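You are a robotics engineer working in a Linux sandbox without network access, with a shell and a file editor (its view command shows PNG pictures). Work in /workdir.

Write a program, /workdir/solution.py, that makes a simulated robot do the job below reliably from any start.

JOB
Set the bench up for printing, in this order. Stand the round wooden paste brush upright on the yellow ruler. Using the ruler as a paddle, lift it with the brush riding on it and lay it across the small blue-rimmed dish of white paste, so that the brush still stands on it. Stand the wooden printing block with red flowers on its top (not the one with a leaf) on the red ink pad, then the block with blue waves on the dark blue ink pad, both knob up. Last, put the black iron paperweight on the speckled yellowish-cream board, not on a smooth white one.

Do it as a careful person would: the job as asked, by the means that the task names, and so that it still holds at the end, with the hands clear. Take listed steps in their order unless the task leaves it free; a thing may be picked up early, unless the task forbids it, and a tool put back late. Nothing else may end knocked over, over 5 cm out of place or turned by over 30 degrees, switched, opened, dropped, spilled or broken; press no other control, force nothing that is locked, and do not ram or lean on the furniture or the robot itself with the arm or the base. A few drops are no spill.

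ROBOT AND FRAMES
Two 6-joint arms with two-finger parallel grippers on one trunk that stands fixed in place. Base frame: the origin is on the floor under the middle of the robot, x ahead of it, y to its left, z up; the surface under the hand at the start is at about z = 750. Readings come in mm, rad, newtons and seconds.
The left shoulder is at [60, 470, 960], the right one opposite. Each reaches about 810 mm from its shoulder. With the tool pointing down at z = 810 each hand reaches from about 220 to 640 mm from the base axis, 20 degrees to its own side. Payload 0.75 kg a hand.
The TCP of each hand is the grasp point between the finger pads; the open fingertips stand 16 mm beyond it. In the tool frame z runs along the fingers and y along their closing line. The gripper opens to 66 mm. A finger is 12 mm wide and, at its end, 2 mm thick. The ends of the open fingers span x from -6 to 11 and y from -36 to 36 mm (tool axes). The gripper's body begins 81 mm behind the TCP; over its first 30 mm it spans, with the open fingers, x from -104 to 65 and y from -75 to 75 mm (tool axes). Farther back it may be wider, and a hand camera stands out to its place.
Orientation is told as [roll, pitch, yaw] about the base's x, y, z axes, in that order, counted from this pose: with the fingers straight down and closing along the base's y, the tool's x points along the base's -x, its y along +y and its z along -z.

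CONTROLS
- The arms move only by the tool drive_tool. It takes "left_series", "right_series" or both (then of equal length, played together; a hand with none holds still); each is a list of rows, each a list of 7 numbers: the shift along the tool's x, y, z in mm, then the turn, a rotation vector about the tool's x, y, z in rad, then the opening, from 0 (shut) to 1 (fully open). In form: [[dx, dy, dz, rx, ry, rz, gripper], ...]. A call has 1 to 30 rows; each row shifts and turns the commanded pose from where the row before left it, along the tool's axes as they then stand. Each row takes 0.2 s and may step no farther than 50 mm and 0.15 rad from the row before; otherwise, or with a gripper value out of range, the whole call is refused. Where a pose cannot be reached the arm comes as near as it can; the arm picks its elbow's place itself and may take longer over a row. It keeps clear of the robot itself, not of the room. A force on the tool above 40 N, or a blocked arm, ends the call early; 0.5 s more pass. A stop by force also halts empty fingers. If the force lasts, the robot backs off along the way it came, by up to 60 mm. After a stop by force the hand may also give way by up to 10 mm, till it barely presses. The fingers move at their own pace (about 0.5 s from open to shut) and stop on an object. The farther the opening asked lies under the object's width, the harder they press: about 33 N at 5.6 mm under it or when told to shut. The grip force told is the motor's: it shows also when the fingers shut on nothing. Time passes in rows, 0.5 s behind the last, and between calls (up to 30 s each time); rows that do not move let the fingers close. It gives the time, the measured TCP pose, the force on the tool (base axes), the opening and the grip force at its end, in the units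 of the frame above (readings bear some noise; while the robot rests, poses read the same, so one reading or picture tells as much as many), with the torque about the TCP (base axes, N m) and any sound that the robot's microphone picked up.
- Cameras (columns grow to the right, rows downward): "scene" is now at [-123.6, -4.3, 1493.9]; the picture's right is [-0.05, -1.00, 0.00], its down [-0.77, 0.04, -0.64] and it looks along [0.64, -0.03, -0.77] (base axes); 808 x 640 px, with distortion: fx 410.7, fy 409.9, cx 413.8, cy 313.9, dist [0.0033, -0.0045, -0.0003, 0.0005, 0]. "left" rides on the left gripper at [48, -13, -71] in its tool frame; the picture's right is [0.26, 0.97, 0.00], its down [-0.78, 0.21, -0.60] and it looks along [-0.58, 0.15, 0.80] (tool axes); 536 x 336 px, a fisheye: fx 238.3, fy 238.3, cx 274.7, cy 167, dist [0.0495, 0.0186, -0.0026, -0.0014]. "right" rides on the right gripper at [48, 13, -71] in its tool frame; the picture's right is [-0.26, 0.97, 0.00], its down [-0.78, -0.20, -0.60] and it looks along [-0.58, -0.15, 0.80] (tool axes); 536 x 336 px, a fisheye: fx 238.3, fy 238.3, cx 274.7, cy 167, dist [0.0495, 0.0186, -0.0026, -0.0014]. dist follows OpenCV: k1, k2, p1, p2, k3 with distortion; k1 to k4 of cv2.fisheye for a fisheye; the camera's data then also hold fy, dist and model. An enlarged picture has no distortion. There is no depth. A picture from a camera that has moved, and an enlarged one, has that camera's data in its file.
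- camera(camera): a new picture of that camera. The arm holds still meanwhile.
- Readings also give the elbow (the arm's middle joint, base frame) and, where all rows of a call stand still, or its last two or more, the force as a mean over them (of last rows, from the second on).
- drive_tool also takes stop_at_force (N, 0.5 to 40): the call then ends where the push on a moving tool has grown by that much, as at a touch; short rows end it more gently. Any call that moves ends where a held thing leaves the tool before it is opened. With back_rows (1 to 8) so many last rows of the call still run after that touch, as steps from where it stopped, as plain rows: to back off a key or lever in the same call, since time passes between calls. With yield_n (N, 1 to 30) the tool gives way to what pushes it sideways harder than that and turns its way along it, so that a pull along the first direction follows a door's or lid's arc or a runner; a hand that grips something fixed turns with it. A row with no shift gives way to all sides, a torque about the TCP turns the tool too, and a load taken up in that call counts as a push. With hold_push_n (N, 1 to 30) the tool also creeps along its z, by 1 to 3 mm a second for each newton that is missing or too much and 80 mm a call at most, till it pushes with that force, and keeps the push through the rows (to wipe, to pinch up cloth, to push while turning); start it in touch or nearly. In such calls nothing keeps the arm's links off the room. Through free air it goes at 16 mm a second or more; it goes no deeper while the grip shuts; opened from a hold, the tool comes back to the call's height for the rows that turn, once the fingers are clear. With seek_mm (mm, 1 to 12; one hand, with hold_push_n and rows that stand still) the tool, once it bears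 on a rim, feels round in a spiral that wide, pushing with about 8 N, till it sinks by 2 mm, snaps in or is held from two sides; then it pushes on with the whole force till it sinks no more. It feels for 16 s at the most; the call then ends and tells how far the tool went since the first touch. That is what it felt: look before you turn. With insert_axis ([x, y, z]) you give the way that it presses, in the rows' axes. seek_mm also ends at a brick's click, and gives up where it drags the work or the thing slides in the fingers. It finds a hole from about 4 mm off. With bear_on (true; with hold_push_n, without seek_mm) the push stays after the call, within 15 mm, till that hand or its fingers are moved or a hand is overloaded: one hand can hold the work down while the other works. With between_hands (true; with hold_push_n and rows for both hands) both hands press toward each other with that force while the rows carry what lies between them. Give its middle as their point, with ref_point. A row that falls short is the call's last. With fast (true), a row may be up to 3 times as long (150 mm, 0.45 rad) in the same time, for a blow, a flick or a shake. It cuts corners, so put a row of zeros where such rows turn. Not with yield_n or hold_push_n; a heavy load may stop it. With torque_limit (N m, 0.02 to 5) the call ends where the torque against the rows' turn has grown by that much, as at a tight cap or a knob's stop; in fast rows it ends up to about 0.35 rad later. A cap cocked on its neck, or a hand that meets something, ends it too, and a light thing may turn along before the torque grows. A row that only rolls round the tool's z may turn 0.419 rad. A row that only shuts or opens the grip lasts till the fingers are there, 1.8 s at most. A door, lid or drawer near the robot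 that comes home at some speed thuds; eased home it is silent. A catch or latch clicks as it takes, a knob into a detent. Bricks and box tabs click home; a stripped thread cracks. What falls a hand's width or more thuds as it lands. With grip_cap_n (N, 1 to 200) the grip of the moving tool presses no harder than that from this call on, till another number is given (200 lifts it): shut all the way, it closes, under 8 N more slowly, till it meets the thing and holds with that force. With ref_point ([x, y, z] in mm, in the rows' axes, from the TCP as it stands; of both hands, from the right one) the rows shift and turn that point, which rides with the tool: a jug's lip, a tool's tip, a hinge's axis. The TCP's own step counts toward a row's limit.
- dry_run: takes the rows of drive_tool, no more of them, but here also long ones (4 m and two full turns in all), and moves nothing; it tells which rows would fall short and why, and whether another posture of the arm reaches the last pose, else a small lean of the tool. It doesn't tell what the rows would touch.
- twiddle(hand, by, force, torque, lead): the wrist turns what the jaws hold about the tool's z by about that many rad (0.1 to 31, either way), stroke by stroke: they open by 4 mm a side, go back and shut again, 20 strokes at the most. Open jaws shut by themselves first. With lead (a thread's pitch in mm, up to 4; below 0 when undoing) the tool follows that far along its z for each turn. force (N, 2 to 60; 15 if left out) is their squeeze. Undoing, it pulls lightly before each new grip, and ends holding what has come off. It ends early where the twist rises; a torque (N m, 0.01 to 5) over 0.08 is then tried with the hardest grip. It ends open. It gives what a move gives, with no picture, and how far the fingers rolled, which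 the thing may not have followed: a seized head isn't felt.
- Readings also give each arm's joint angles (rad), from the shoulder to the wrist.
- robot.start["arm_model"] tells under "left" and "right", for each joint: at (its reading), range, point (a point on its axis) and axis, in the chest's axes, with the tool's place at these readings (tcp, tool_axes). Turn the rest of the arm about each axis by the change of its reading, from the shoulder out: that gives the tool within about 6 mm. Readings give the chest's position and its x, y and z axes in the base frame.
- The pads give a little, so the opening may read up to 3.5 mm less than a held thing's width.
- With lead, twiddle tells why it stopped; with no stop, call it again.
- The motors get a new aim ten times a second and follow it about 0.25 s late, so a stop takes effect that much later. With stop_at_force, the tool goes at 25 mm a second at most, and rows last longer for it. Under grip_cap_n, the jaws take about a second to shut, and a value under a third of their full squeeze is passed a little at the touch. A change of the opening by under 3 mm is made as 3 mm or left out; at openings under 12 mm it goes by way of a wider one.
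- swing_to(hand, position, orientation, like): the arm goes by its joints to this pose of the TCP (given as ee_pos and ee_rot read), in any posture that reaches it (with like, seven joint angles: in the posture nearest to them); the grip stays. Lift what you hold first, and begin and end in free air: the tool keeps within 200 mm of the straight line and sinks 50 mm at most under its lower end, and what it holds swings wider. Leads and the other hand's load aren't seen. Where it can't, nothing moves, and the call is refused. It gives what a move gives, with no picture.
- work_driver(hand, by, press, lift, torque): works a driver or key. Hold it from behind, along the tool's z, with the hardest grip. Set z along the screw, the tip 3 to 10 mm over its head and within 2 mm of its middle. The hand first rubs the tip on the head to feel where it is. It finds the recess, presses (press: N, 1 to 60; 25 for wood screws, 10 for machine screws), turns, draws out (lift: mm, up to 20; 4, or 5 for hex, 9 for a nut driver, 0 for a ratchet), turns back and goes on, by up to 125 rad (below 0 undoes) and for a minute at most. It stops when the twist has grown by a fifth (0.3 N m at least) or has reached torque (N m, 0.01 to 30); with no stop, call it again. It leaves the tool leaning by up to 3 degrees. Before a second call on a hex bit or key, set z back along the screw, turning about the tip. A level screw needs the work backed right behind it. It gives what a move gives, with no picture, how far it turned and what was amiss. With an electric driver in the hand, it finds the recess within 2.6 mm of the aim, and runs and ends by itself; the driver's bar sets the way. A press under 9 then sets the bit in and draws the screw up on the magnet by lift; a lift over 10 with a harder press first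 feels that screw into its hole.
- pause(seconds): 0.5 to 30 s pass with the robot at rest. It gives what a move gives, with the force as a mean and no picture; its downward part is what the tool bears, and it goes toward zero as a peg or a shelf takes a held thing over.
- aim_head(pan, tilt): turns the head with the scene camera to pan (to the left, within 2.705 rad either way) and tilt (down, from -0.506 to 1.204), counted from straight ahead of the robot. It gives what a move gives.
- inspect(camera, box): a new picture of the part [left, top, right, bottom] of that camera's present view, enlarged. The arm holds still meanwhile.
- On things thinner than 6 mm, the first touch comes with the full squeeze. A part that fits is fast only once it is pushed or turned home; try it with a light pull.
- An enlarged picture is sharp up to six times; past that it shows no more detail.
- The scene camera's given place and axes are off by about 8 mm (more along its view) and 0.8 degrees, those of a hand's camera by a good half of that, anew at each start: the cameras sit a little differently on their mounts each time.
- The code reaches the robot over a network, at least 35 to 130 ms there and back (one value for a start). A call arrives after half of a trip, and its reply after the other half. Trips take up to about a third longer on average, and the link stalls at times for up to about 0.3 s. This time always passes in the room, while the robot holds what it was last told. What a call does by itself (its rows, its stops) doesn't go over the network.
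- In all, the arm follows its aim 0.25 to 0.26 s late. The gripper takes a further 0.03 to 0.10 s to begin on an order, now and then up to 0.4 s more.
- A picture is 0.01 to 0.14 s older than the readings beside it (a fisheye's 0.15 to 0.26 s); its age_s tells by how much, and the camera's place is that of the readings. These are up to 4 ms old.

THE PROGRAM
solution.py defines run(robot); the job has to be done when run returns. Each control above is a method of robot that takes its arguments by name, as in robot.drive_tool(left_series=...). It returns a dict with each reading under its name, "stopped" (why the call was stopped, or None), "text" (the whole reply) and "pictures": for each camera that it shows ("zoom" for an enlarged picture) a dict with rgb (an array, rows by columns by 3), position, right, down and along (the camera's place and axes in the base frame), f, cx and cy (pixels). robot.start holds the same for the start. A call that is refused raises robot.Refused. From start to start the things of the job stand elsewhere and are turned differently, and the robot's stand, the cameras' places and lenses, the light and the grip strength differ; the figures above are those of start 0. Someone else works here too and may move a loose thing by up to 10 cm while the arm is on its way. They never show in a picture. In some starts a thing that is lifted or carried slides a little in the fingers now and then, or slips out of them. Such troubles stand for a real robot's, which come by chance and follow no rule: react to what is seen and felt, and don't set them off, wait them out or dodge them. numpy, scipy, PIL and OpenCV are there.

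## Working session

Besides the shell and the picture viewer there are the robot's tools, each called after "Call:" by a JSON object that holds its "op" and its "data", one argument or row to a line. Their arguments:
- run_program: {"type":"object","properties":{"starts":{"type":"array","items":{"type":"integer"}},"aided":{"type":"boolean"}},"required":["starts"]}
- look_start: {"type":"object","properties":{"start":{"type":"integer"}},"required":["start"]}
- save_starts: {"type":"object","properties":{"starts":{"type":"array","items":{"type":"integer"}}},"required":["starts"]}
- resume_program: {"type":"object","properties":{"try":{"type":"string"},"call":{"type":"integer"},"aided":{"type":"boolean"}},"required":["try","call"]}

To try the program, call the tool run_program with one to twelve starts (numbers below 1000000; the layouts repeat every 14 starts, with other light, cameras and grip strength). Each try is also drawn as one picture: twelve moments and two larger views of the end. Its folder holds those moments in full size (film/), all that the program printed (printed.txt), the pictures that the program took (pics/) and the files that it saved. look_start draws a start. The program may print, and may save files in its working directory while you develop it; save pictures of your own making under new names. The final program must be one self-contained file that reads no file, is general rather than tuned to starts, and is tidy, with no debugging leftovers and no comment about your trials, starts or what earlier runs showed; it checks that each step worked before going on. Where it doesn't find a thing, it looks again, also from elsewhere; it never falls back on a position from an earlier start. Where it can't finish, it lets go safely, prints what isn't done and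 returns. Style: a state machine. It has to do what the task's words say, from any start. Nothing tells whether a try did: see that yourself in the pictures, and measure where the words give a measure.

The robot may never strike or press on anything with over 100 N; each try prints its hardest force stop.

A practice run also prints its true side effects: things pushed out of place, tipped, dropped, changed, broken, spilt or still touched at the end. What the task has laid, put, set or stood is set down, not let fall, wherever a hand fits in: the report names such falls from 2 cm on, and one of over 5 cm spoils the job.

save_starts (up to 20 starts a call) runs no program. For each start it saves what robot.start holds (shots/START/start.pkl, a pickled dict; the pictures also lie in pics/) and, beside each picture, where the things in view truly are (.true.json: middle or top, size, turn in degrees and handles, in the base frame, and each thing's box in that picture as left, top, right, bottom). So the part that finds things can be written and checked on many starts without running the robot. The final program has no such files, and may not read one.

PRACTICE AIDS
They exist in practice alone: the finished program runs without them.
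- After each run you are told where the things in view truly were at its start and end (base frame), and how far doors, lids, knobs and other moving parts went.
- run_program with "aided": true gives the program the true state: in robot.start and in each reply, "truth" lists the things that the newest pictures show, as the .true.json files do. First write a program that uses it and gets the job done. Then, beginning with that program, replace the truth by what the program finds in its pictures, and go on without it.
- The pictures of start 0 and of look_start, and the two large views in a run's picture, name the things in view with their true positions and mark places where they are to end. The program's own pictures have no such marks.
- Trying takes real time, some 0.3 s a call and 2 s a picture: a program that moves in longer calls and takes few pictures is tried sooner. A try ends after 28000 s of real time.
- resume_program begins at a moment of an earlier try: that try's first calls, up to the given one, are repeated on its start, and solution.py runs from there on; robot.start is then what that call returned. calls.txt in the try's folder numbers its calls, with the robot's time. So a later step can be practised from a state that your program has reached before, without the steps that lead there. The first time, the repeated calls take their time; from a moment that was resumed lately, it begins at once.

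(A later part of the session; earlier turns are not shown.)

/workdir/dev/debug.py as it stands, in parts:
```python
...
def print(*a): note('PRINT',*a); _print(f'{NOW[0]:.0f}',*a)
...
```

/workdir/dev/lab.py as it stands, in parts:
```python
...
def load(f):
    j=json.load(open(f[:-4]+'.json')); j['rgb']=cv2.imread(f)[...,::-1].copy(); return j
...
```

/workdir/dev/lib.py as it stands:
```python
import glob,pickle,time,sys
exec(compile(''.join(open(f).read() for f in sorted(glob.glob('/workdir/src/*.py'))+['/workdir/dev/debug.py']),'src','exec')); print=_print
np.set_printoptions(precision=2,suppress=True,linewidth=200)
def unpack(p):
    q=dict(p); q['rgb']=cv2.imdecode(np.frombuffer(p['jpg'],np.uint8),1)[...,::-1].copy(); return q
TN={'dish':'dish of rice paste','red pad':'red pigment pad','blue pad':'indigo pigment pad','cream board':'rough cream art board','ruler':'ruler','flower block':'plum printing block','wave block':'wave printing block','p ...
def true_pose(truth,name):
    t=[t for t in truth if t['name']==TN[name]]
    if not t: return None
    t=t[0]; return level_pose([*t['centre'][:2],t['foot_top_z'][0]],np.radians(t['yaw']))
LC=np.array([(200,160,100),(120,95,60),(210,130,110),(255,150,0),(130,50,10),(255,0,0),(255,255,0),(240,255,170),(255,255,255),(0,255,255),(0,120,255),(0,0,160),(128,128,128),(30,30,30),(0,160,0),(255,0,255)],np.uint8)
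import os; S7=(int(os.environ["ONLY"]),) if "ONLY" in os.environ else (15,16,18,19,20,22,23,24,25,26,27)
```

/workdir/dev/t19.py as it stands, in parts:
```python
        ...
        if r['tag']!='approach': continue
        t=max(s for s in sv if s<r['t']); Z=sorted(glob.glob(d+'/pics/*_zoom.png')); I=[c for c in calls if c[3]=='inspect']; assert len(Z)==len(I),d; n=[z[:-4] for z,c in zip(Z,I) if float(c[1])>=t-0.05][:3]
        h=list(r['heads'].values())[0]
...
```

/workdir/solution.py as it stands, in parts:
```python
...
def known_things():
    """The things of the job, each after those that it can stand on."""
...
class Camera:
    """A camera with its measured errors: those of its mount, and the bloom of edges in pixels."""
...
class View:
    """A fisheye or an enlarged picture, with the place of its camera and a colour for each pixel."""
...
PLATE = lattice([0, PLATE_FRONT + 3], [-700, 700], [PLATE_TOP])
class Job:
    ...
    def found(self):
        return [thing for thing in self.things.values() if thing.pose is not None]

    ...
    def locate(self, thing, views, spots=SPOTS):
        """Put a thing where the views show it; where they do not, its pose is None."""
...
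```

View /workdir/runs/025_start212/film.png

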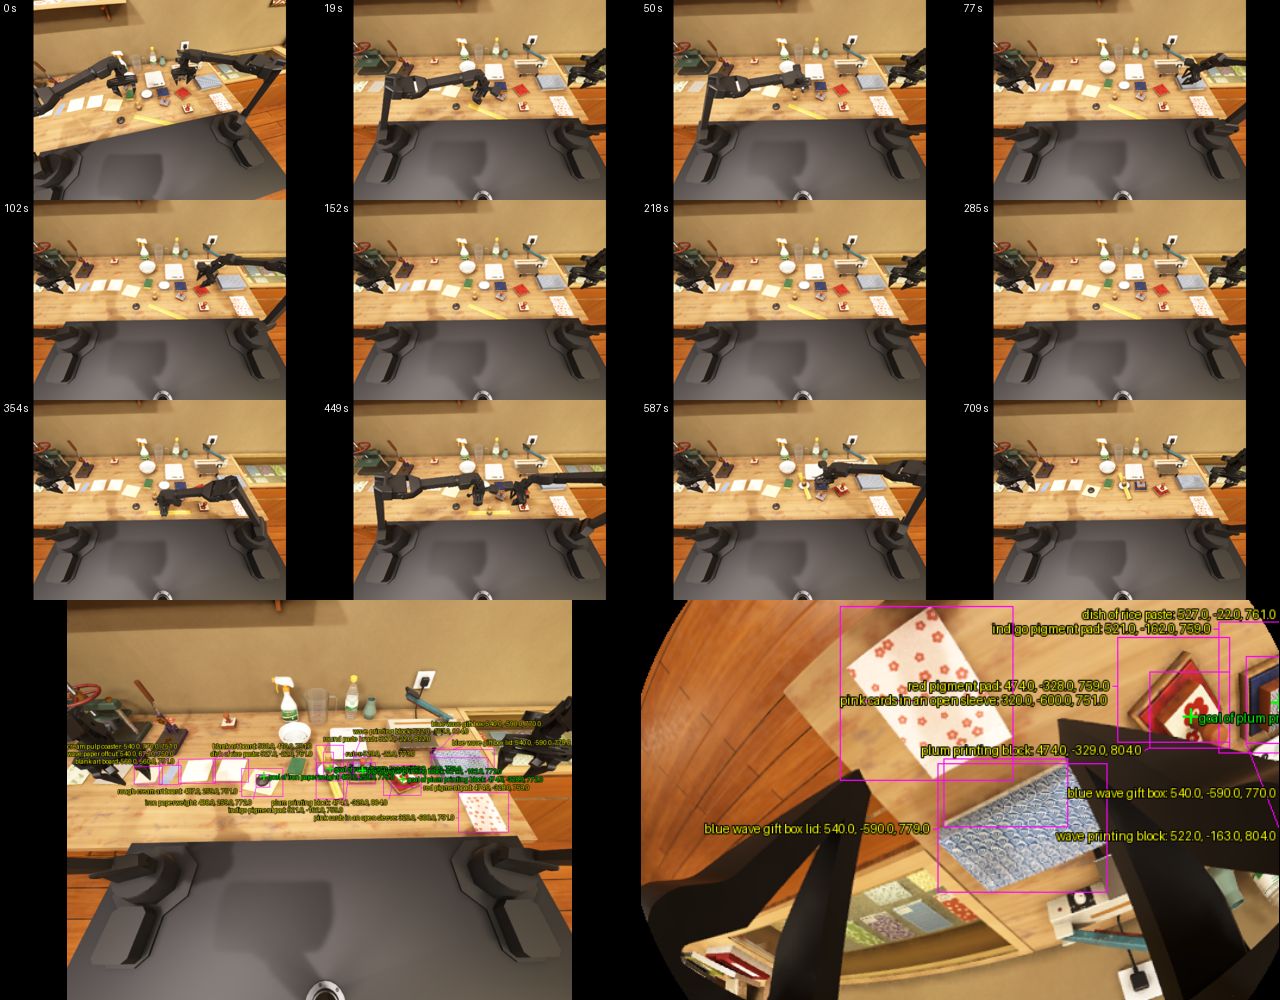

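Call:
{"op": "run_program", "data": {
  "starts": [217,218,219,220,221,222,223]
}}

```text
start 217: the program ran to its end; ended at 469 s after 308 calls; force stops 0; side effects: none; picture: runs/026_start217/film.png
truly, at the start (base frame, mm): round paste brush middle [371.0, 170.0, 797.0], turned 108.0 degrees; ruler middle [292.0, -13.0, 751.0], turned 91.0 degrees; dish of rice paste middle [409.0, -29.0, 761.0], turned -75.0 degrees; plum printing block middle [273.0, -386.0, 786.0], turned 51.0 degrees; red pigment pad middle [517.0, -318.0, 759.0], turned 12.0 degrees; wave printing block middle [402.0, -161.0, 786.0], turned -98.0 degrees; indigo pigment pad middle [540.0, -160.0, 759.0], turned -90.0 degrees; iron paperweight middle [391.0, 278.0, 770.0], turned 41.0 degrees; rough cream art board middle [525.0, 240.0, 751.0], turned -80.0 degrees; sponge middle [550.0, 115.0, 766.0]; kitchen scale tare button middle [624.0, -175.0, 769.0], slid to -0.0 (shut 0.0, open 2.0); blank art board middle [560.0, 410.0, 751.0], turned -92.0 degrees; rinsing bowl middle [730.0, 130.0, 784.0], turned -90.0 degrees; kitchen scale middle [710.0, -120.0, 759.0], turned -90.0 degrees
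truly, at the end (base frame, mm): round paste brush middle [406.0, -29.0, 822.0], turned 47.0 degrees; ruler middle [409.0, -28.0, 773.0], turned 30.0 degrees; dish of rice paste middle [409.0, -29.0, 761.0], turned -75.0 degrees; plum printing block middle [516.0, -319.0, 804.0], turned 12.0 degrees; red pigment pad middle [517.0, -318.0, 759.0], turned 12.0 degrees; wave printing block middle [540.0, -161.0, 804.0], turned -90.0 degrees; indigo pigment pad middle [540.0, -160.0, 759.0], turned -90.0 degrees; iron paperweight middle [526.0, 240.0, 772.0], turned 36.0 degrees; rough cream art board middle [525.0, 240.0, 751.0], turned -80.0 degrees; pink cards in an open sleeve middle [320.0, -600.0, 751.0], turned -90.0 degrees; blue wave gift box lid middle [540.0, -590.0, 779.0], turned -88.0 degrees; blue wave gift box middle [540.0, -590.0, 770.0], turned -88.0 degrees; blank art board middle [560.0, 560.0, 751.0], turned -87.0 degrees; wave paper offcut middle [540.0, 675.0, 750.0], turned -6.0 degrees; blank art board middle [560.0, 410.0, 751.0], turned -92.0 degrees; cream pulp coaster middle [540.0, 770.0, 751.0], turned -85.0 degrees
truly, parts that move: kitchen scale tare button slides from 0 (shut) to 2 (open) mm: -0 at the start, -0 to -0 on the way, -0 at the end; middle bench drawer slides from 0 (shut) to 360 (open) mm: 0 at the start, 0 to 0 on the way, 0 at the end; right bench drawer slides from 0 (shut) to 360 (open) mm: 0 at the start, 0 to 0 on the way, 0 at the end; sealer arm turns from -28 (shut) to 0 (open) degrees: -28 at the start, -28 to -28 on the way, -28 at the end; sealer timer dial turns from -60 (shut) to 60 (open) degrees: -60 at the start, -60 to -60 on the way, -60 at the end
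The bench is set up.

start 218: the program ran to its end; ended at 518 s after 337 calls; force stops 0; side effects: none; picture: runs/026_start218/film.png
truly, at the start (base frame, mm): round paste brush middle [415.0, 174.0, 797.0], turned -150.0 degrees; ruler middle [283.0, -113.0, 751.0], turned 81.0 degrees; dish of rice paste middle [448.0, -63.0, 761.0], turned -131.0 degrees; plum printing block middle [268.0, -373.0, 786.0], turned 145.0 degrees; red pigment pad middle [413.0, -357.0, 759.0], turned -160.0 degrees; wave printing block middle [423.0, -237.0, 786.0], turned -92.0 degrees; indigo pigment pad middle [540.0, -210.0, 759.0], turned -90.0 degrees; iron paperweight middle [309.0, 103.0, 770.0], turned -93.0 degrees; rough cream art board middle [555.0, 210.0, 751.0], turned -88.0 degrees; sponge middle [550.0, 65.0, 766.0]; kitchen scale tare button middle [624.0, -225.0, 769.0], slid to -0.0 (shut 0.0, open 2.0); blue wave gift box lid middle [540.0, -640.0, 779.0], turned -88.0 degrees; pink cards in an open sleeve middle [320.0, -650.0, 751.0], turned -90.0 degrees; blue wave gift box middle [540.0, -640.0, 770.0], turned -88.0 degrees; rinsing bowl middle [730.0, 80.0, 784.0], turned -90.0 degrees
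truly, at the end (base frame, mm): round paste brush middle [448.0, -61.0, 822.0], turned -84.0 degrees; ruler middle [448.0, -62.0, 773.0], turned 155.0 degrees; dish of rice paste middle [448.0, -63.0, 761.0], turned -131.0 degrees; plum printing block middle [413.0, -357.0, 804.0], turned 110.0 degrees; red pigment pad middle [413.0, -357.0, 759.0], turned -160.0 degrees; wave printing block middle [541.0, -210.0, 804.0], turned -90.0 degrees; indigo pigment pad middle [540.0, -210.0, 759.0], turned -90.0 degrees; iron paperweight middle [558.0, 210.0, 772.0], turned -92.0 degrees; rough cream art board middle [555.0, 210.0, 751.0], turned -88.0 degrees; pink cards in an open sleeve middle [320.0, -650.0, 751.0], turned -90.0 degrees; blue wave gift box lid middle [540.0, -640.0, 779.0], turned -88.0 degrees; blue wave gift box middle [540.0, -640.0, 770.0], turned -88.0 degrees; wave paper offcut middle [540.0, 625.0, 750.0], turned -6.0 degrees; blank art board middle [560.0, 510.0, 751.0], turned -87.0 degrees; cream pulp coaster middle [540.0, 720.0, 751.0], turned -85.0 degrees; blank art board middle [560.0, 360.0, 751.0], turned -92.0 degrees
truly, parts that move: kitchen scale tare button slides from 0 (shut) to 2 (open) mm: -0 at the start, -0 to -0 on the way, -0 at the end; right bench drawer slides from 0 (shut) to 360 (open) mm: 0 at the start, 0 to 0 on the way, 0 at the end; middle bench drawer slides from 0 (shut) to 360 (open) mm: 0 at the start, 0 to 0 on the way, 0 at the end
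The bench is set up.

start 219: the program ran to its end; ended at 517 s after 332 calls; force stops 0; side effects: none; picture: runs/026_start219/film.png
truly, at the start (base frame, mm): round paste brush middle [430.0, 211.0, 797.0], turned -34.0 degrees; ruler middle [267.0, -29.0, 751.0], turned -81.0 degrees; dish of rice paste middle [409.0, 18.0, 761.0], turned -179.0 degrees; plum printing block middle [301.0, -327.0, 786.0], turned -174.0 degrees; red pigment pad middle [505.0, -282.0, 759.0], turned -16.0 degrees; wave printing block middle [391.0, -109.0, 786.0], turned 58.0 degrees; indigo pigment pad middle [540.0, -110.0, 759.0], turned -90.0 degrees; iron paperweight middle [301.0, 198.0, 770.0], turned 4.0 degrees; rough cream art board middle [541.0, 309.0, 751.0], turned 94.0 degrees; sponge middle [550.0, 165.0, 766.0]; kitchen scale tare button middle [624.0, -125.0, 769.0], slid to -0.0 (shut 0.0, open 2.0); pink cards in an open sleeve middle [320.0, -550.0, 751.0], turned -90.0 degrees; blue wave gift box lid middle [540.0, -540.0, 779.0], turned -88.0 degrees
truly, at the end (base frame, mm): round paste brush middle [409.0, 20.0, 822.0], turned -108.0 degrees; ruler middle [408.0, 18.0, 773.0], turned -150.0 degrees; dish of rice paste middle [409.0, 18.0, 761.0], turned -179.0 degrees; plum printing block middle [504.0, -282.0, 804.0], turned 163.0 degrees; red pigment pad middle [505.0, -282.0, 759.0], turned -16.0 degrees; wave printing block middle [537.0, -109.0, 804.0], turned 90.0 degrees; indigo pigment pad middle [540.0, -110.0, 759.0], turned -90.0 degrees; iron paperweight middle [543.0, 309.0, 772.0], turned 7.0 degrees; rough cream art board middle [541.0, 309.0, 751.0], turned 94.0 degrees; pink cards in an open sleeve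 middle [320.0, -550.0, 751.0], turned -90.0 degrees; blue wave gift box lid middle [540.0, -540.0, 779.0], turned -88.0 degrees; blue wave gift box middle [540.0, -540.0, 770.0], turned -88.0 degrees; blank art board middle [560.0, 610.0, 751.0], turned -87.0 degrees; blank art board middle [560.0, 460.0, 751.0], turned -92.0 degrees; wave paper offcut middle [540.0, 725.0, 750.0], turned -6.0 degrees; cream pulp coaster middle [540.0, 820.0, 751.0], turned -85.0 degrees
truly, parts that move: kitchen scale tare button slides from 0 (shut) to 2 (open) mm: -0 at the start, -0 to -0 on the way, -0 at the end; middle bench drawer slides from 0 (shut) to 360 (open) mm: 0 at the start, 0 to 0 on the way, 0 at the end; sealer arm turns from -28 (shut) to 0 (open) degrees: -28 at the start, -28 to -28 on the way, -28 at the end; sealer timer dial turns from -60 (shut) to 60 (open) degrees: -60 at the start, -60 to -60 on the way, -60 at the end; right bench drawer slides from 0 (shut) to 360 (open) mm: 0 at the start, 0 to 0 on the way, 0 at the end
In state approach: the wave block is not where it was
The bench is set up.

start 220: the program ran to its end; ended at 495 s after 325 calls; force stops 0; side effects: none; picture: runs/026_start220/film.png
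truly, at the start (base frame, mm): round paste brush middle [391.0, 90.0, 797.0], turned 130.0 degrees; ruler middle [320.0, -50.0, 751.0], turned -90.0 degrees; dish of rice paste middle [424.0, -24.0, 761.0], turned 40.0 degrees; plum printing block middle [339.0, -333.0, 786.0], turned 35.0 degrees; red pigment pad middle [494.0, -385.0, 759.0], turned -12.0 degrees; wave printing block middle [388.0, -197.0, 786.0], turned 108.0 degrees; indigo pigment pad middle [521.0, -246.0, 759.0], turned 81.0 degrees; iron paperweight middle [242.0, 181.0, 770.0], turned -178.0 degrees; rough cream art board middle [501.0, 269.0, 751.0], turned -4.0 degrees; sponge middle [550.0, 115.0, 766.0]; kitchen scale tare button middle [624.0, -175.0, 769.0], slid to -0.0 (shut 0.0, open 2.0); pink cards in an open sleeve middle [320.0, -600.0, 751.0], turned -90.0 degrees; blue wave gift box lid middle [540.0, -590.0, 779.0], turned -88.0 degrees; rinsing bowl middle [730.0, 130.0, 784.0], turned -90.0 degrees
truly, at the end (base frame, mm): round paste brush middle [421.0, -25.0, 822.0], turned 168.0 degrees; ruler middle [423.0, -23.0, 773.0], turned -50.0 degrees; dish of rice paste middle [424.0, -24.0, 761.0], turned 40.0 degrees; plum printing block middle [494.0, -386.0, 804.0], turned -13.0 degrees; red pigment pad middle [494.0, -385.0, 759.0], turned -12.0 degrees; wave printing block middle [520.0, -247.0, 804.0], turned 82.0 degrees; indigo pigment pad middle [521.0, -246.0, 759.0], turned 81.0 degrees; iron paperweight middle [503.0, 267.0, 772.0], turned 178.0 degrees; rough cream art board middle [501.0, 269.0, 751.0], turned -4.0 degrees; pink cards in an open sleeve middle [320.0, -600.0, 751.0], turned -90.0 degrees; blue wave gift box lid middle [540.0, -590.0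, 779.0], turned -88.0 degrees; blue wave gift box middle [540.0, -590.0, 770.0], turned -88.0 degrees; blank art board middle [560.0, 560.0, 751.0], turned -87.0 degrees; wave paper offcut middle [540.0, 675.0, 750.0], turned -6.0 degrees; blank art board middle [560.0, 410.0, 751.0], turned -92.0 degrees; cream pulp coaster middle [540.0, 770.0, 751.0], turned -85.0 degrees
truly, parts that move: kitchen scale tare button slides from 0 (shut) to 2 (open) mm: -0 at the start, -0 to -0 on the way, -0 at the end; right bench drawer slides from 0 (shut) to 360 (open) mm: 0 at the start, 0 to 0 on the way, 0 at the end; middle bench drawer slides from 0 (shut) to 360 (open) mm: 0 at the start, 0 to 0 on the way, 0 at the end; sealer arm turns from -28 (shut) to 0 (open) degrees: -28 at the start, -28 to -28 on the way, -28 at the end; sealer timer dial turns from -60 (shut) to 60 (open) degrees: -60 at the start, -60 to -60 on the way, -60 at the end
The bench is set up.

start 221: the program ran to its end; ended at 522 s after 337 calls; force stops 0; side effects: none; picture: runs/026_start221/film.png
truly, at the start (base frame, mm): round paste brush middle [375.0, 196.0, 797.0], turned 57.0 degrees; ruler middle [328.0, -79.0, 751.0], turned 94.0 degrees; dish of rice paste middle [468.0, -49.0, 761.0], turned -177.0 degrees; plum printing block middle [277.0, -387.0, 786.0], turned 57.0 degrees; red pigment pad middle [533.0, -409.0, 759.0], turned -87.0 degrees; wave printing block middle [377.0, -332.0, 786.0], turned 170.0 degrees; indigo pigment pad middle [540.0, -210.0, 759.0], turned -90.0 degrees; iron paperweight middle [285.0, 184.0, 770.0], turned 90.0 degrees; rough cream art board middle [508.0, 205.0, 751.0], turned 100.0 degrees; sponge middle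 [550.0, 65.0, 766.0]; kitchen scale tare button middle [624.0, -225.0, 769.0], slid to -0.0 (shut 0.0, open 2.0); kitchen scale middle [710.0, -170.0, 759.0], turned -90.0 degrees; rinsing bowl middle [730.0, 80.0, 784.0], turned -90.0 degrees
truly, at the end (base frame, mm): round paste brush middle [467.0, -53.0, 822.0], turned -24.0 degrees; ruler middle [467.0, -50.0, 773.0], turned 10.0 degrees; dish of rice paste middle [468.0, -49.0, 761.0], turned -177.0 degrees; plum printing block middle [533.0, -408.0, 804.0], turned 94.0 degrees; red pigment pad middle [533.0, -409.0, 759.0], turned -87.0 degrees; wave printing block middle [540.0, -210.0, 804.0], turned -180.0 degrees; indigo pigment pad middle [540.0, -210.0, 759.0], turned -90.0 degrees; iron paperweight middle [511.0, 205.0, 772.0], turned 99.0 degrees; rough cream art board middle [508.0, 205.0, 751.0], turned 100.0 degrees; pink cards in an open sleeve middle [320.0, -650.0, 751.0], turned -90.0 degrees; blue wave gift box lid middle [540.0, -640.0, 779.0], turned -88.0 degrees; wave paper offcut middle [540.0, 625.0, 750.0], turned -6.0 degrees; blue wave gift box middle [540.0, -640.0, 770.0], turned -88.0 degrees; blank art board middle [560.0, 510.0, 751.0], turned -87.0 degrees; cream pulp coaster middle [540.0, 720.0, 751.0], turned -85.0 degrees; blank art board middle [560.0, 360.0, 751.0], turned -92.0 degrees
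truly, parts that move: kitchen scale tare button slides from 0 (shut) to 2 (open) mm: -0 at the start, -0 to -0 on the way, -0 at the end; middle bench drawer slides from 0 (shut) to 360 (open) mm: 0 at the start, 0 to 0 on the way, 0 at the end; right bench drawer slides from 0 (shut) to 360 (open) mm: 0 at the start, 0 to 0 on the way, 0 at the end; sealer arm turns from -28 (shut) to 0 (open) degrees: -28 at the start, -28 to -28 on the way, -28 at the end; sealer timer dial turns from -60 (shut) to 60 (open) degrees: -60 at the start, -60 to -60 on the way, -60 at the end
In state approach: the flower block is not where it was
The bench is set up.

start 222: the program ran to its end; ended at 530 s after 371 calls; force stops 0; side effects: none; picture: runs/026_start222/film.png
truly, at the start (base frame, mm): round paste brush middle [428.0, 83.0, 797.0], turned -140.0 degrees; ruler middle [272.0, -119.0, 751.0], turned 89.0 degrees; dish of rice paste middle [445.0, -38.0, 761.0], turned -91.0 degrees; plum printing block middle [338.0, -416.0, 786.0], turned -126.0 degrees; red pigment pad middle [473.0, -357.0, 759.0], turned 8.0 degrees; wave printing block middle [338.0, -273.0, 786.0], turned -93.0 degrees; indigo pigment pad middle [540.0, -160.0, 759.0], turned -90.0 degrees; iron paperweight middle [337.0, 303.0, 770.0], turned -56.0 degrees; rough cream art board middle [561.0, 237.0, 751.0], turned 85.0 degrees; sponge middle [550.0, 115.0, 766.0]; kitchen scale tare button middle [624.0, -175.0, 769.0], slid to -0.0 (shut 0.0, open 2.0); blue wave gift box lid middle [540.0, -590.0, 779.0], turned -88.0 degrees; rinsing bowl middle [730.0, 130.0, 784.0], turned -90.0 degrees; kitchen scale middle [710.0, -120.0, 759.0], turned -90.0 degrees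; pink cards in an open sleeve middle [320.0, -600.0, 751.0], turned -90.0 degrees; blue wave gift box middle [540.0, -590.0, 770.0], turned -88.0 degrees
truly, at the end (base frame, mm): round paste brush middle [444.0, -35.0, 822.0], turned -145.0 degrees; ruler middle [444.0, -36.0, 773.0], turned 86.0 degrees; dish of rice paste middle [445.0, -38.0, 761.0], turned -91.0 degrees; plum printing block middle [474.0, -356.0, 804.0], turned -82.0 degrees; red pigment pad middle [473.0, -357.0, 759.0], turned 8.0 degrees; wave printing block middle [540.0, -159.0, 804.0], turned -89.0 degrees; indigo pigment pad middle [540.0, -160.0, 759.0], turned -90.0 degrees; iron paperweight middle [563.0, 234.0, 772.0], turned -46.0 degrees; rough cream art board middle [561.0, 237.0, 751.0], turned 85.0 degrees; pink cards in an open sleeve middle [320.0, -600.0, 751.0], turned -90.0 degrees; blue wave gift box lid middle [540.0, -590.0, 779.0], turned -88.0 degrees; blue wave gift box middle [540.0, -590.0, 770.0], turned -88.0 degrees; blank art board middle [560.0, 560.0, 751.0], turned -87.0 degrees; wave paper offcut middle [540.0, 675.0, 750.0], turned -6.0 degrees; blank art board middle [560.0, 410.0, 751.0], turned -92.0 degrees; cream pulp coaster middle [540.0, 770.0, 751.0], turned -85.0 degrees
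truly, parts that move: kitchen scale tare button slides from 0 (shut) to 2 (open) mm: -0 at the start, -0 to -0 on the way, -0 at the end; right bench drawer slides from 0 (shut) to 360 (open) mm: 0 at the start, 0 to 0 on the way, 0 at the end; middle bench drawer slides from 0 (shut) to 360 (open) mm: 0 at the start, 0 to 0 on the way, 0 at the end; sealer arm turns from -28 (shut) to 0 (open) degrees: -28 at the start, -28 to -28 on the way, -28 at the end; sealer timer dial turns from -60 (shut) to 60 (open) degrees: -60 at the start, -60 to -60 on the way, -60 at the end
In state approach: the flower block is not where it was
The bench is set up.

start 223: the program ran to its end; ended at 599 s after 423 calls; force stops 0; side effects: none; picture: runs/026_start223/film.png
truly, at the start (base frame, mm): round paste brush middle [426.0, 246.0, 797.0], turned 176.0 degrees; ruler middle [253.0, -37.0, 751.0], turned -111.0 degrees; dish of rice paste middle [406.0, 106.0, 761.0], turned 147.0 degrees; plum printing block middle [256.0, -280.0, 786.0], turned -163.0 degrees; red pigment pad middle [531.0, -298.0, 759.0], turned 46.0 degrees; wave printing block middle [388.0, -140.0, 786.0], turned 93.0 degrees; indigo pigment pad middle [509.0, -123.0, 759.0], turned 64.0 degrees; iron paperweight middle [343.0, 217.0, 770.0], turned 179.0 degrees; rough cream art board middle [547.0, 318.0, 751.0], turned -78.0 degrees; sponge middle [550.0, 165.0, 766.0]; kitchen scale tare button middle [624.0, -125.0, 769.0], slid to -0.0 (shut 0.0, open 2.0)
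truly, at the end (base frame, mm): round paste brush middle [405.0, 105.0, 822.0], turned 145.0 degrees; ruler middle [407.0, 105.0, 773.0], turned -105.0 degrees; dish of rice paste middle [406.0, 106.0, 761.0], turned 147.0 degrees; plum printing block middle [530.0, -298.0, 804.0], turned -134.0 degrees; red pigment pad middle [531.0, -298.0, 759.0], turned 46.0 degrees; wave printing block middle [511.0, -123.0, 804.0], turned 65.0 degrees; indigo pigment pad middle [509.0, -123.0, 759.0], turned 64.0 degrees; iron paperweight middle [548.0, 315.0, 772.0], turned -169.0 degrees; rough cream art board middle [547.0, 318.0, 751.0], turned -78.0 degrees; pink cards in an open sleeve middle [320.0, -550.0, 751.0], turned -90.0 degrees; blue wave gift box lid middle [540.0, -540.0, 779.0], turned -88.0 degrees; blue wave gift box middle [540.0, -540.0, 770.0], turned -88.0 degrees; blank art board middle [560.0, 610.0, 751.0], turned -87.0 degrees; blank art board middle [560.0, 460.0, 751.0], turned -92.0 degrees; wave paper offcut middle [540.0, 725.0, 750.0], turned -6.0 degrees; cream pulp coaster middle [540.0, 820.0, 751.0], turned -85.0 degrees
truly, parts that move: kitchen scale tare button slides from 0 (shut) to 2 (open) mm: -0 at the start, -0 to -0 on the way, -0 at the end; right bench drawer slides from 0 (shut) to 360 (open) mm: 0 at the start, 0 to 0 on the way, 0 at the end; sealer arm turns from -28 (shut) to 0 (open) degrees: -28 at the start, -28 to -28 on the way, -28 at the end; sealer timer dial turns from -60 (shut) to 60 (open) degrees: -60 at the start, -60 to -60 on the way, -60 at the end
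The bench is set up.
```

```bash
cd /workdir; cmp solution.py /tmp/final_v23.py && cmp solution.py runs/026_start223/solution.py && echo same; python - <<'E'
import cv2,glob,json,numpy as np
rows=[]
for d in sorted(glob.glob('runs/02[56]_*')):
    W,H=640,230; out=np.zeros((H,W,3),np.uint8)
    fs=sorted(glob.glob(d+'/pics/*_zoom.png'))[-3:]
    # common virtual camera with the same axes
    u,v=np.meshgrid(np.linspace(-0.46,0.54,W),np.linspace(-0.36,0.0,H))
    for f in (fs[0],fs[2],fs[1]):
        p=json.load(open(f[:-4]+'.json')); im=cv2.imread(f); x=(u*p['f']+p['cx']).astype(np.float32); y=(v*p['f']+p['cy']).astype(np.float32)
        m=(x>=0)&(y>=0)&(x<im.shape[1]-1)&(y<im.shape[0]-1); out[m]=cv2.remap(cv2.GaussianBlur(im,(0,0),.7),x,y,1)[m]
    cv2.putText(out,d[-3:],(5,20),0,.7,(255,255,255),2); rows.append(out)
cv2.imwrite('v/end14.png',np.vstack([np.hstack(rows[i:i+2]) for i in range(0,14,2)]))
E
```

```text
same
```

View /workdir/v/end14.png

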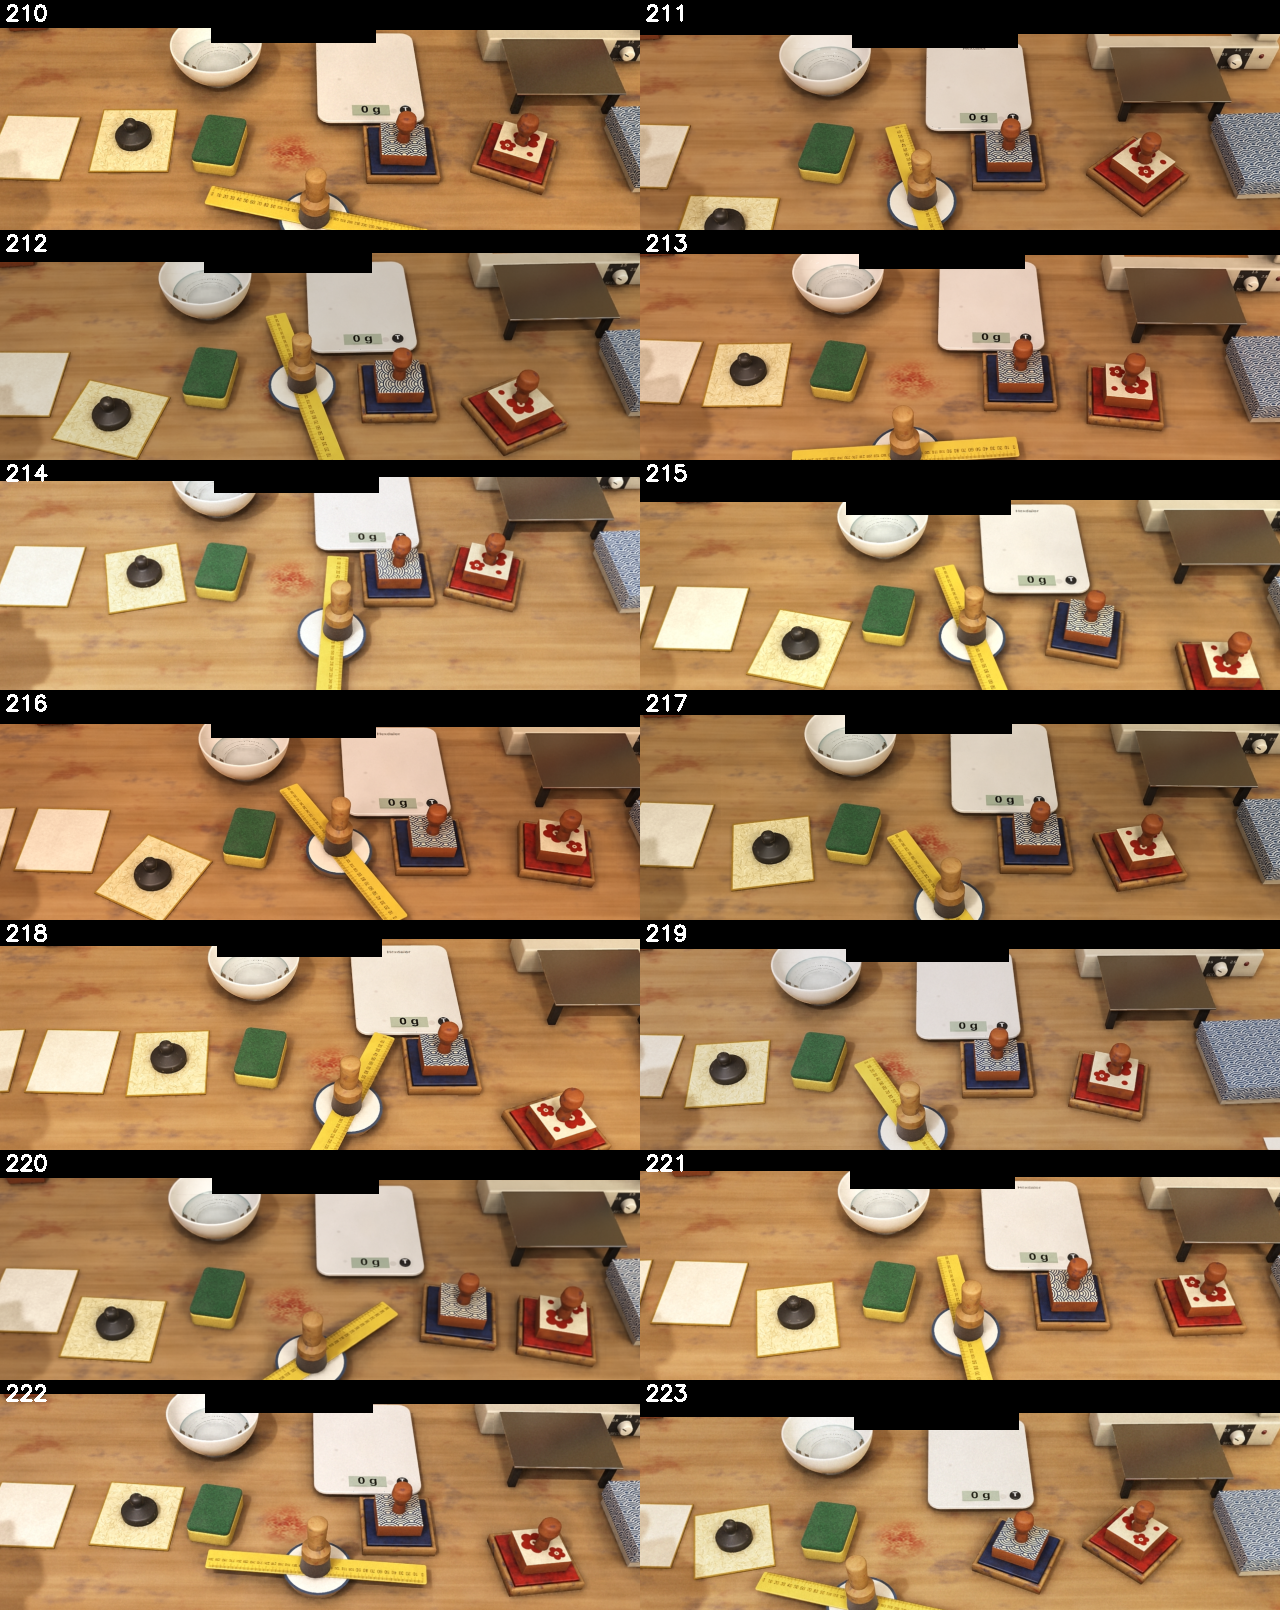

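```bash
cd /workdir/dev; cat > t25.py <<'E'
# where the things were in each survey of an unaided try (uncalibrated head camera)
from lib import *
import json
class J0(Job):
    def __init__(s): s.things={t.name:t for t in known_things()}; s.load={}
for n in sys.argv[1:]:
    d=glob.glob(f'/workdir/runs/02[56]_start{n}')[0]; calls=[l.split() for l in open(d+'/calls.txt') if l[0].isdigit()]; Z=iter(sorted(glob.glob(d+'/pics/*_zoom.png')))
    for c in calls: c.append(next(Z) if c[3]=='inspect' else None)
    last=None; out=[]
    for a,b in zip(calls,range(1,len(calls)-2)):
        if a[3]=='swing_to' and all(c[3]=='inspect' for c in calls[b:b+3]) or a[3]=='drive_tool' and False:
            V=[]
            for c in calls[b:b+3]:
                p=json.load(open(c[-1][:-4]+'.json')); p['rgb']=cv2.imread(c[-1])[...,::-1].copy(); V.append(View(Camera('scene'),p,[PLATE]))
            J=J0()
            for t in J.things.values(): J.locate(t,V)
            now={t.name:t.position for t in J.found()}
            if last is None: out.append(f"{calls[b][1]}s first: "+' '.join(f"{k}{now[k][:2].round().astype(int).tolist()}" for k in('ruler','brush')))
            else: out.append(f"{calls[b][1]}s "+(', '.join(f"{k} {np.linalg.norm((now[k]-last[k])[:2]):.0f}" for k in now if k in last and np.linalg.norm((now[k]-last[k])[:2])>5) or '-'))
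            last=now
    print(n,' | '.join(out))
E
(OMP_NUM_THREADS=1 python t25.py 212 214 > /tmp/a0.txt & OMP_NUM_THREADS=1 python t25.py 219 221 222 > /tmp/a1.txt; wait); cat /tmp/a0.txt /tmp/a1.txt; cd ..; grep -n "#" solution.py | grep -v -- "-----" | sed 's/^\([0-9]*\):.*#/\1 #/'; grep -n "import\|open(" solution.py | head -12
```

```text
212 219.3s first: ruler[270, -27] brush[398, 63] | 266.8s ruler 43 | 369.9s ruler 61 | 427.7s brush 175 | 526.0s ruler 262, brush 264 | 575.6s flower block 171 | 627.1s wave block 116 | 708.9s paperweight 173
214 218.6s first: ruler[315, -200] brush[475, 63] | 311.7s ruler 46 | 408.9s brush 282 | 519.3s ruler 211, brush 211 | 569.2s flower block 203 | 620.8s wave block 166 | 670.8s paperweight 300
219 229.5s first: ruler[280, -20] brush[280, -16] | 331.7s ruler 144, brush 148 | 381.4s flower block 204 | 410.1s wave block 73 | 465.9s wave block 170 | 516.4s paperweight 261
221 246.1s first: ruler[333, -75] brush[334, -76] | 350.8s ruler 145, brush 142 | 373.6s flower block 83 | 422.4s flower block 232 | 470.9s wave block 205 | 521.4s paperweight 230
222 245.8s first: ruler[280, -112] brush[280, -112] | 351.5s ruler 196, brush 196 | 373.0s flower block 90 | 418.3s flower block 136 | 476.1s wave block 237 | 529.1s paperweight 242
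95 # Brightness, redness and blueness, as logarithms of the ratio to the bench's wood.
152 # how far beyond the TCP the pads meet the thing
163 # the turn after which it looks the same; 0 for a round thing
164 # the colours inside its outline
165 # weights of red, green and blue that make that face stand out
166 # points and normals
167 # (colours, points, weight): what it looks like; the face comes first
168 # the tops of its convex parts, the one at its foot first
169 # colours that may lie over it; the robot is dark
170 # the height at which another thing stands on it
173 # of the pose, while it is fitted
251 # the brush on its side, its bristles over the origin
269 # how far the two middles may be apart, along and across
573 # the TCP's height above everything that is set up
574 # how far the fingertips stand beyond the TCP
626 # for each joint, from -1 (last went down) to 1 (up)
627 # learnt lead for going down and for going up
631 # kinematics
681 # readings
707 # motion
830 # the plate that the arms stand on
831 # from shoulder to wrist, short of a straight elbow
834 # over what is passed on the way
835 # how far the fingertips reach below the ruler in a firm grip
836 # how far one hand raises the ruler for the other
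933 # None for the bare bench
934 # the tool's pose in the thing's frame
936 # the thing's poses between the take and the set-down
937 # the plan of the other hand, if that takes the thing over
1143 # what the hand carries, with its pose in the gripped thing's frame
1144 # for each thing, the place from which it last seemed to be gone
1145 # how far from the ruler's middle the fingertips alone are trusted with it
1163 # looking
1262 # holding
1291 # planning
1322 # the brush has to ride, so the ruler goes back to the bench
1331 # states
1411 # the tips stay on the bench while they close
1460 # pressing beside the dish would tip it
9:import itertools
10:from collections import Counter, defaultdict
11:from dataclasses import dataclass, field, replace
13:import cv2
14:import numpy as np
15:from scipy import ndimage
16:from scipy.spatial.transform import Rotation
```

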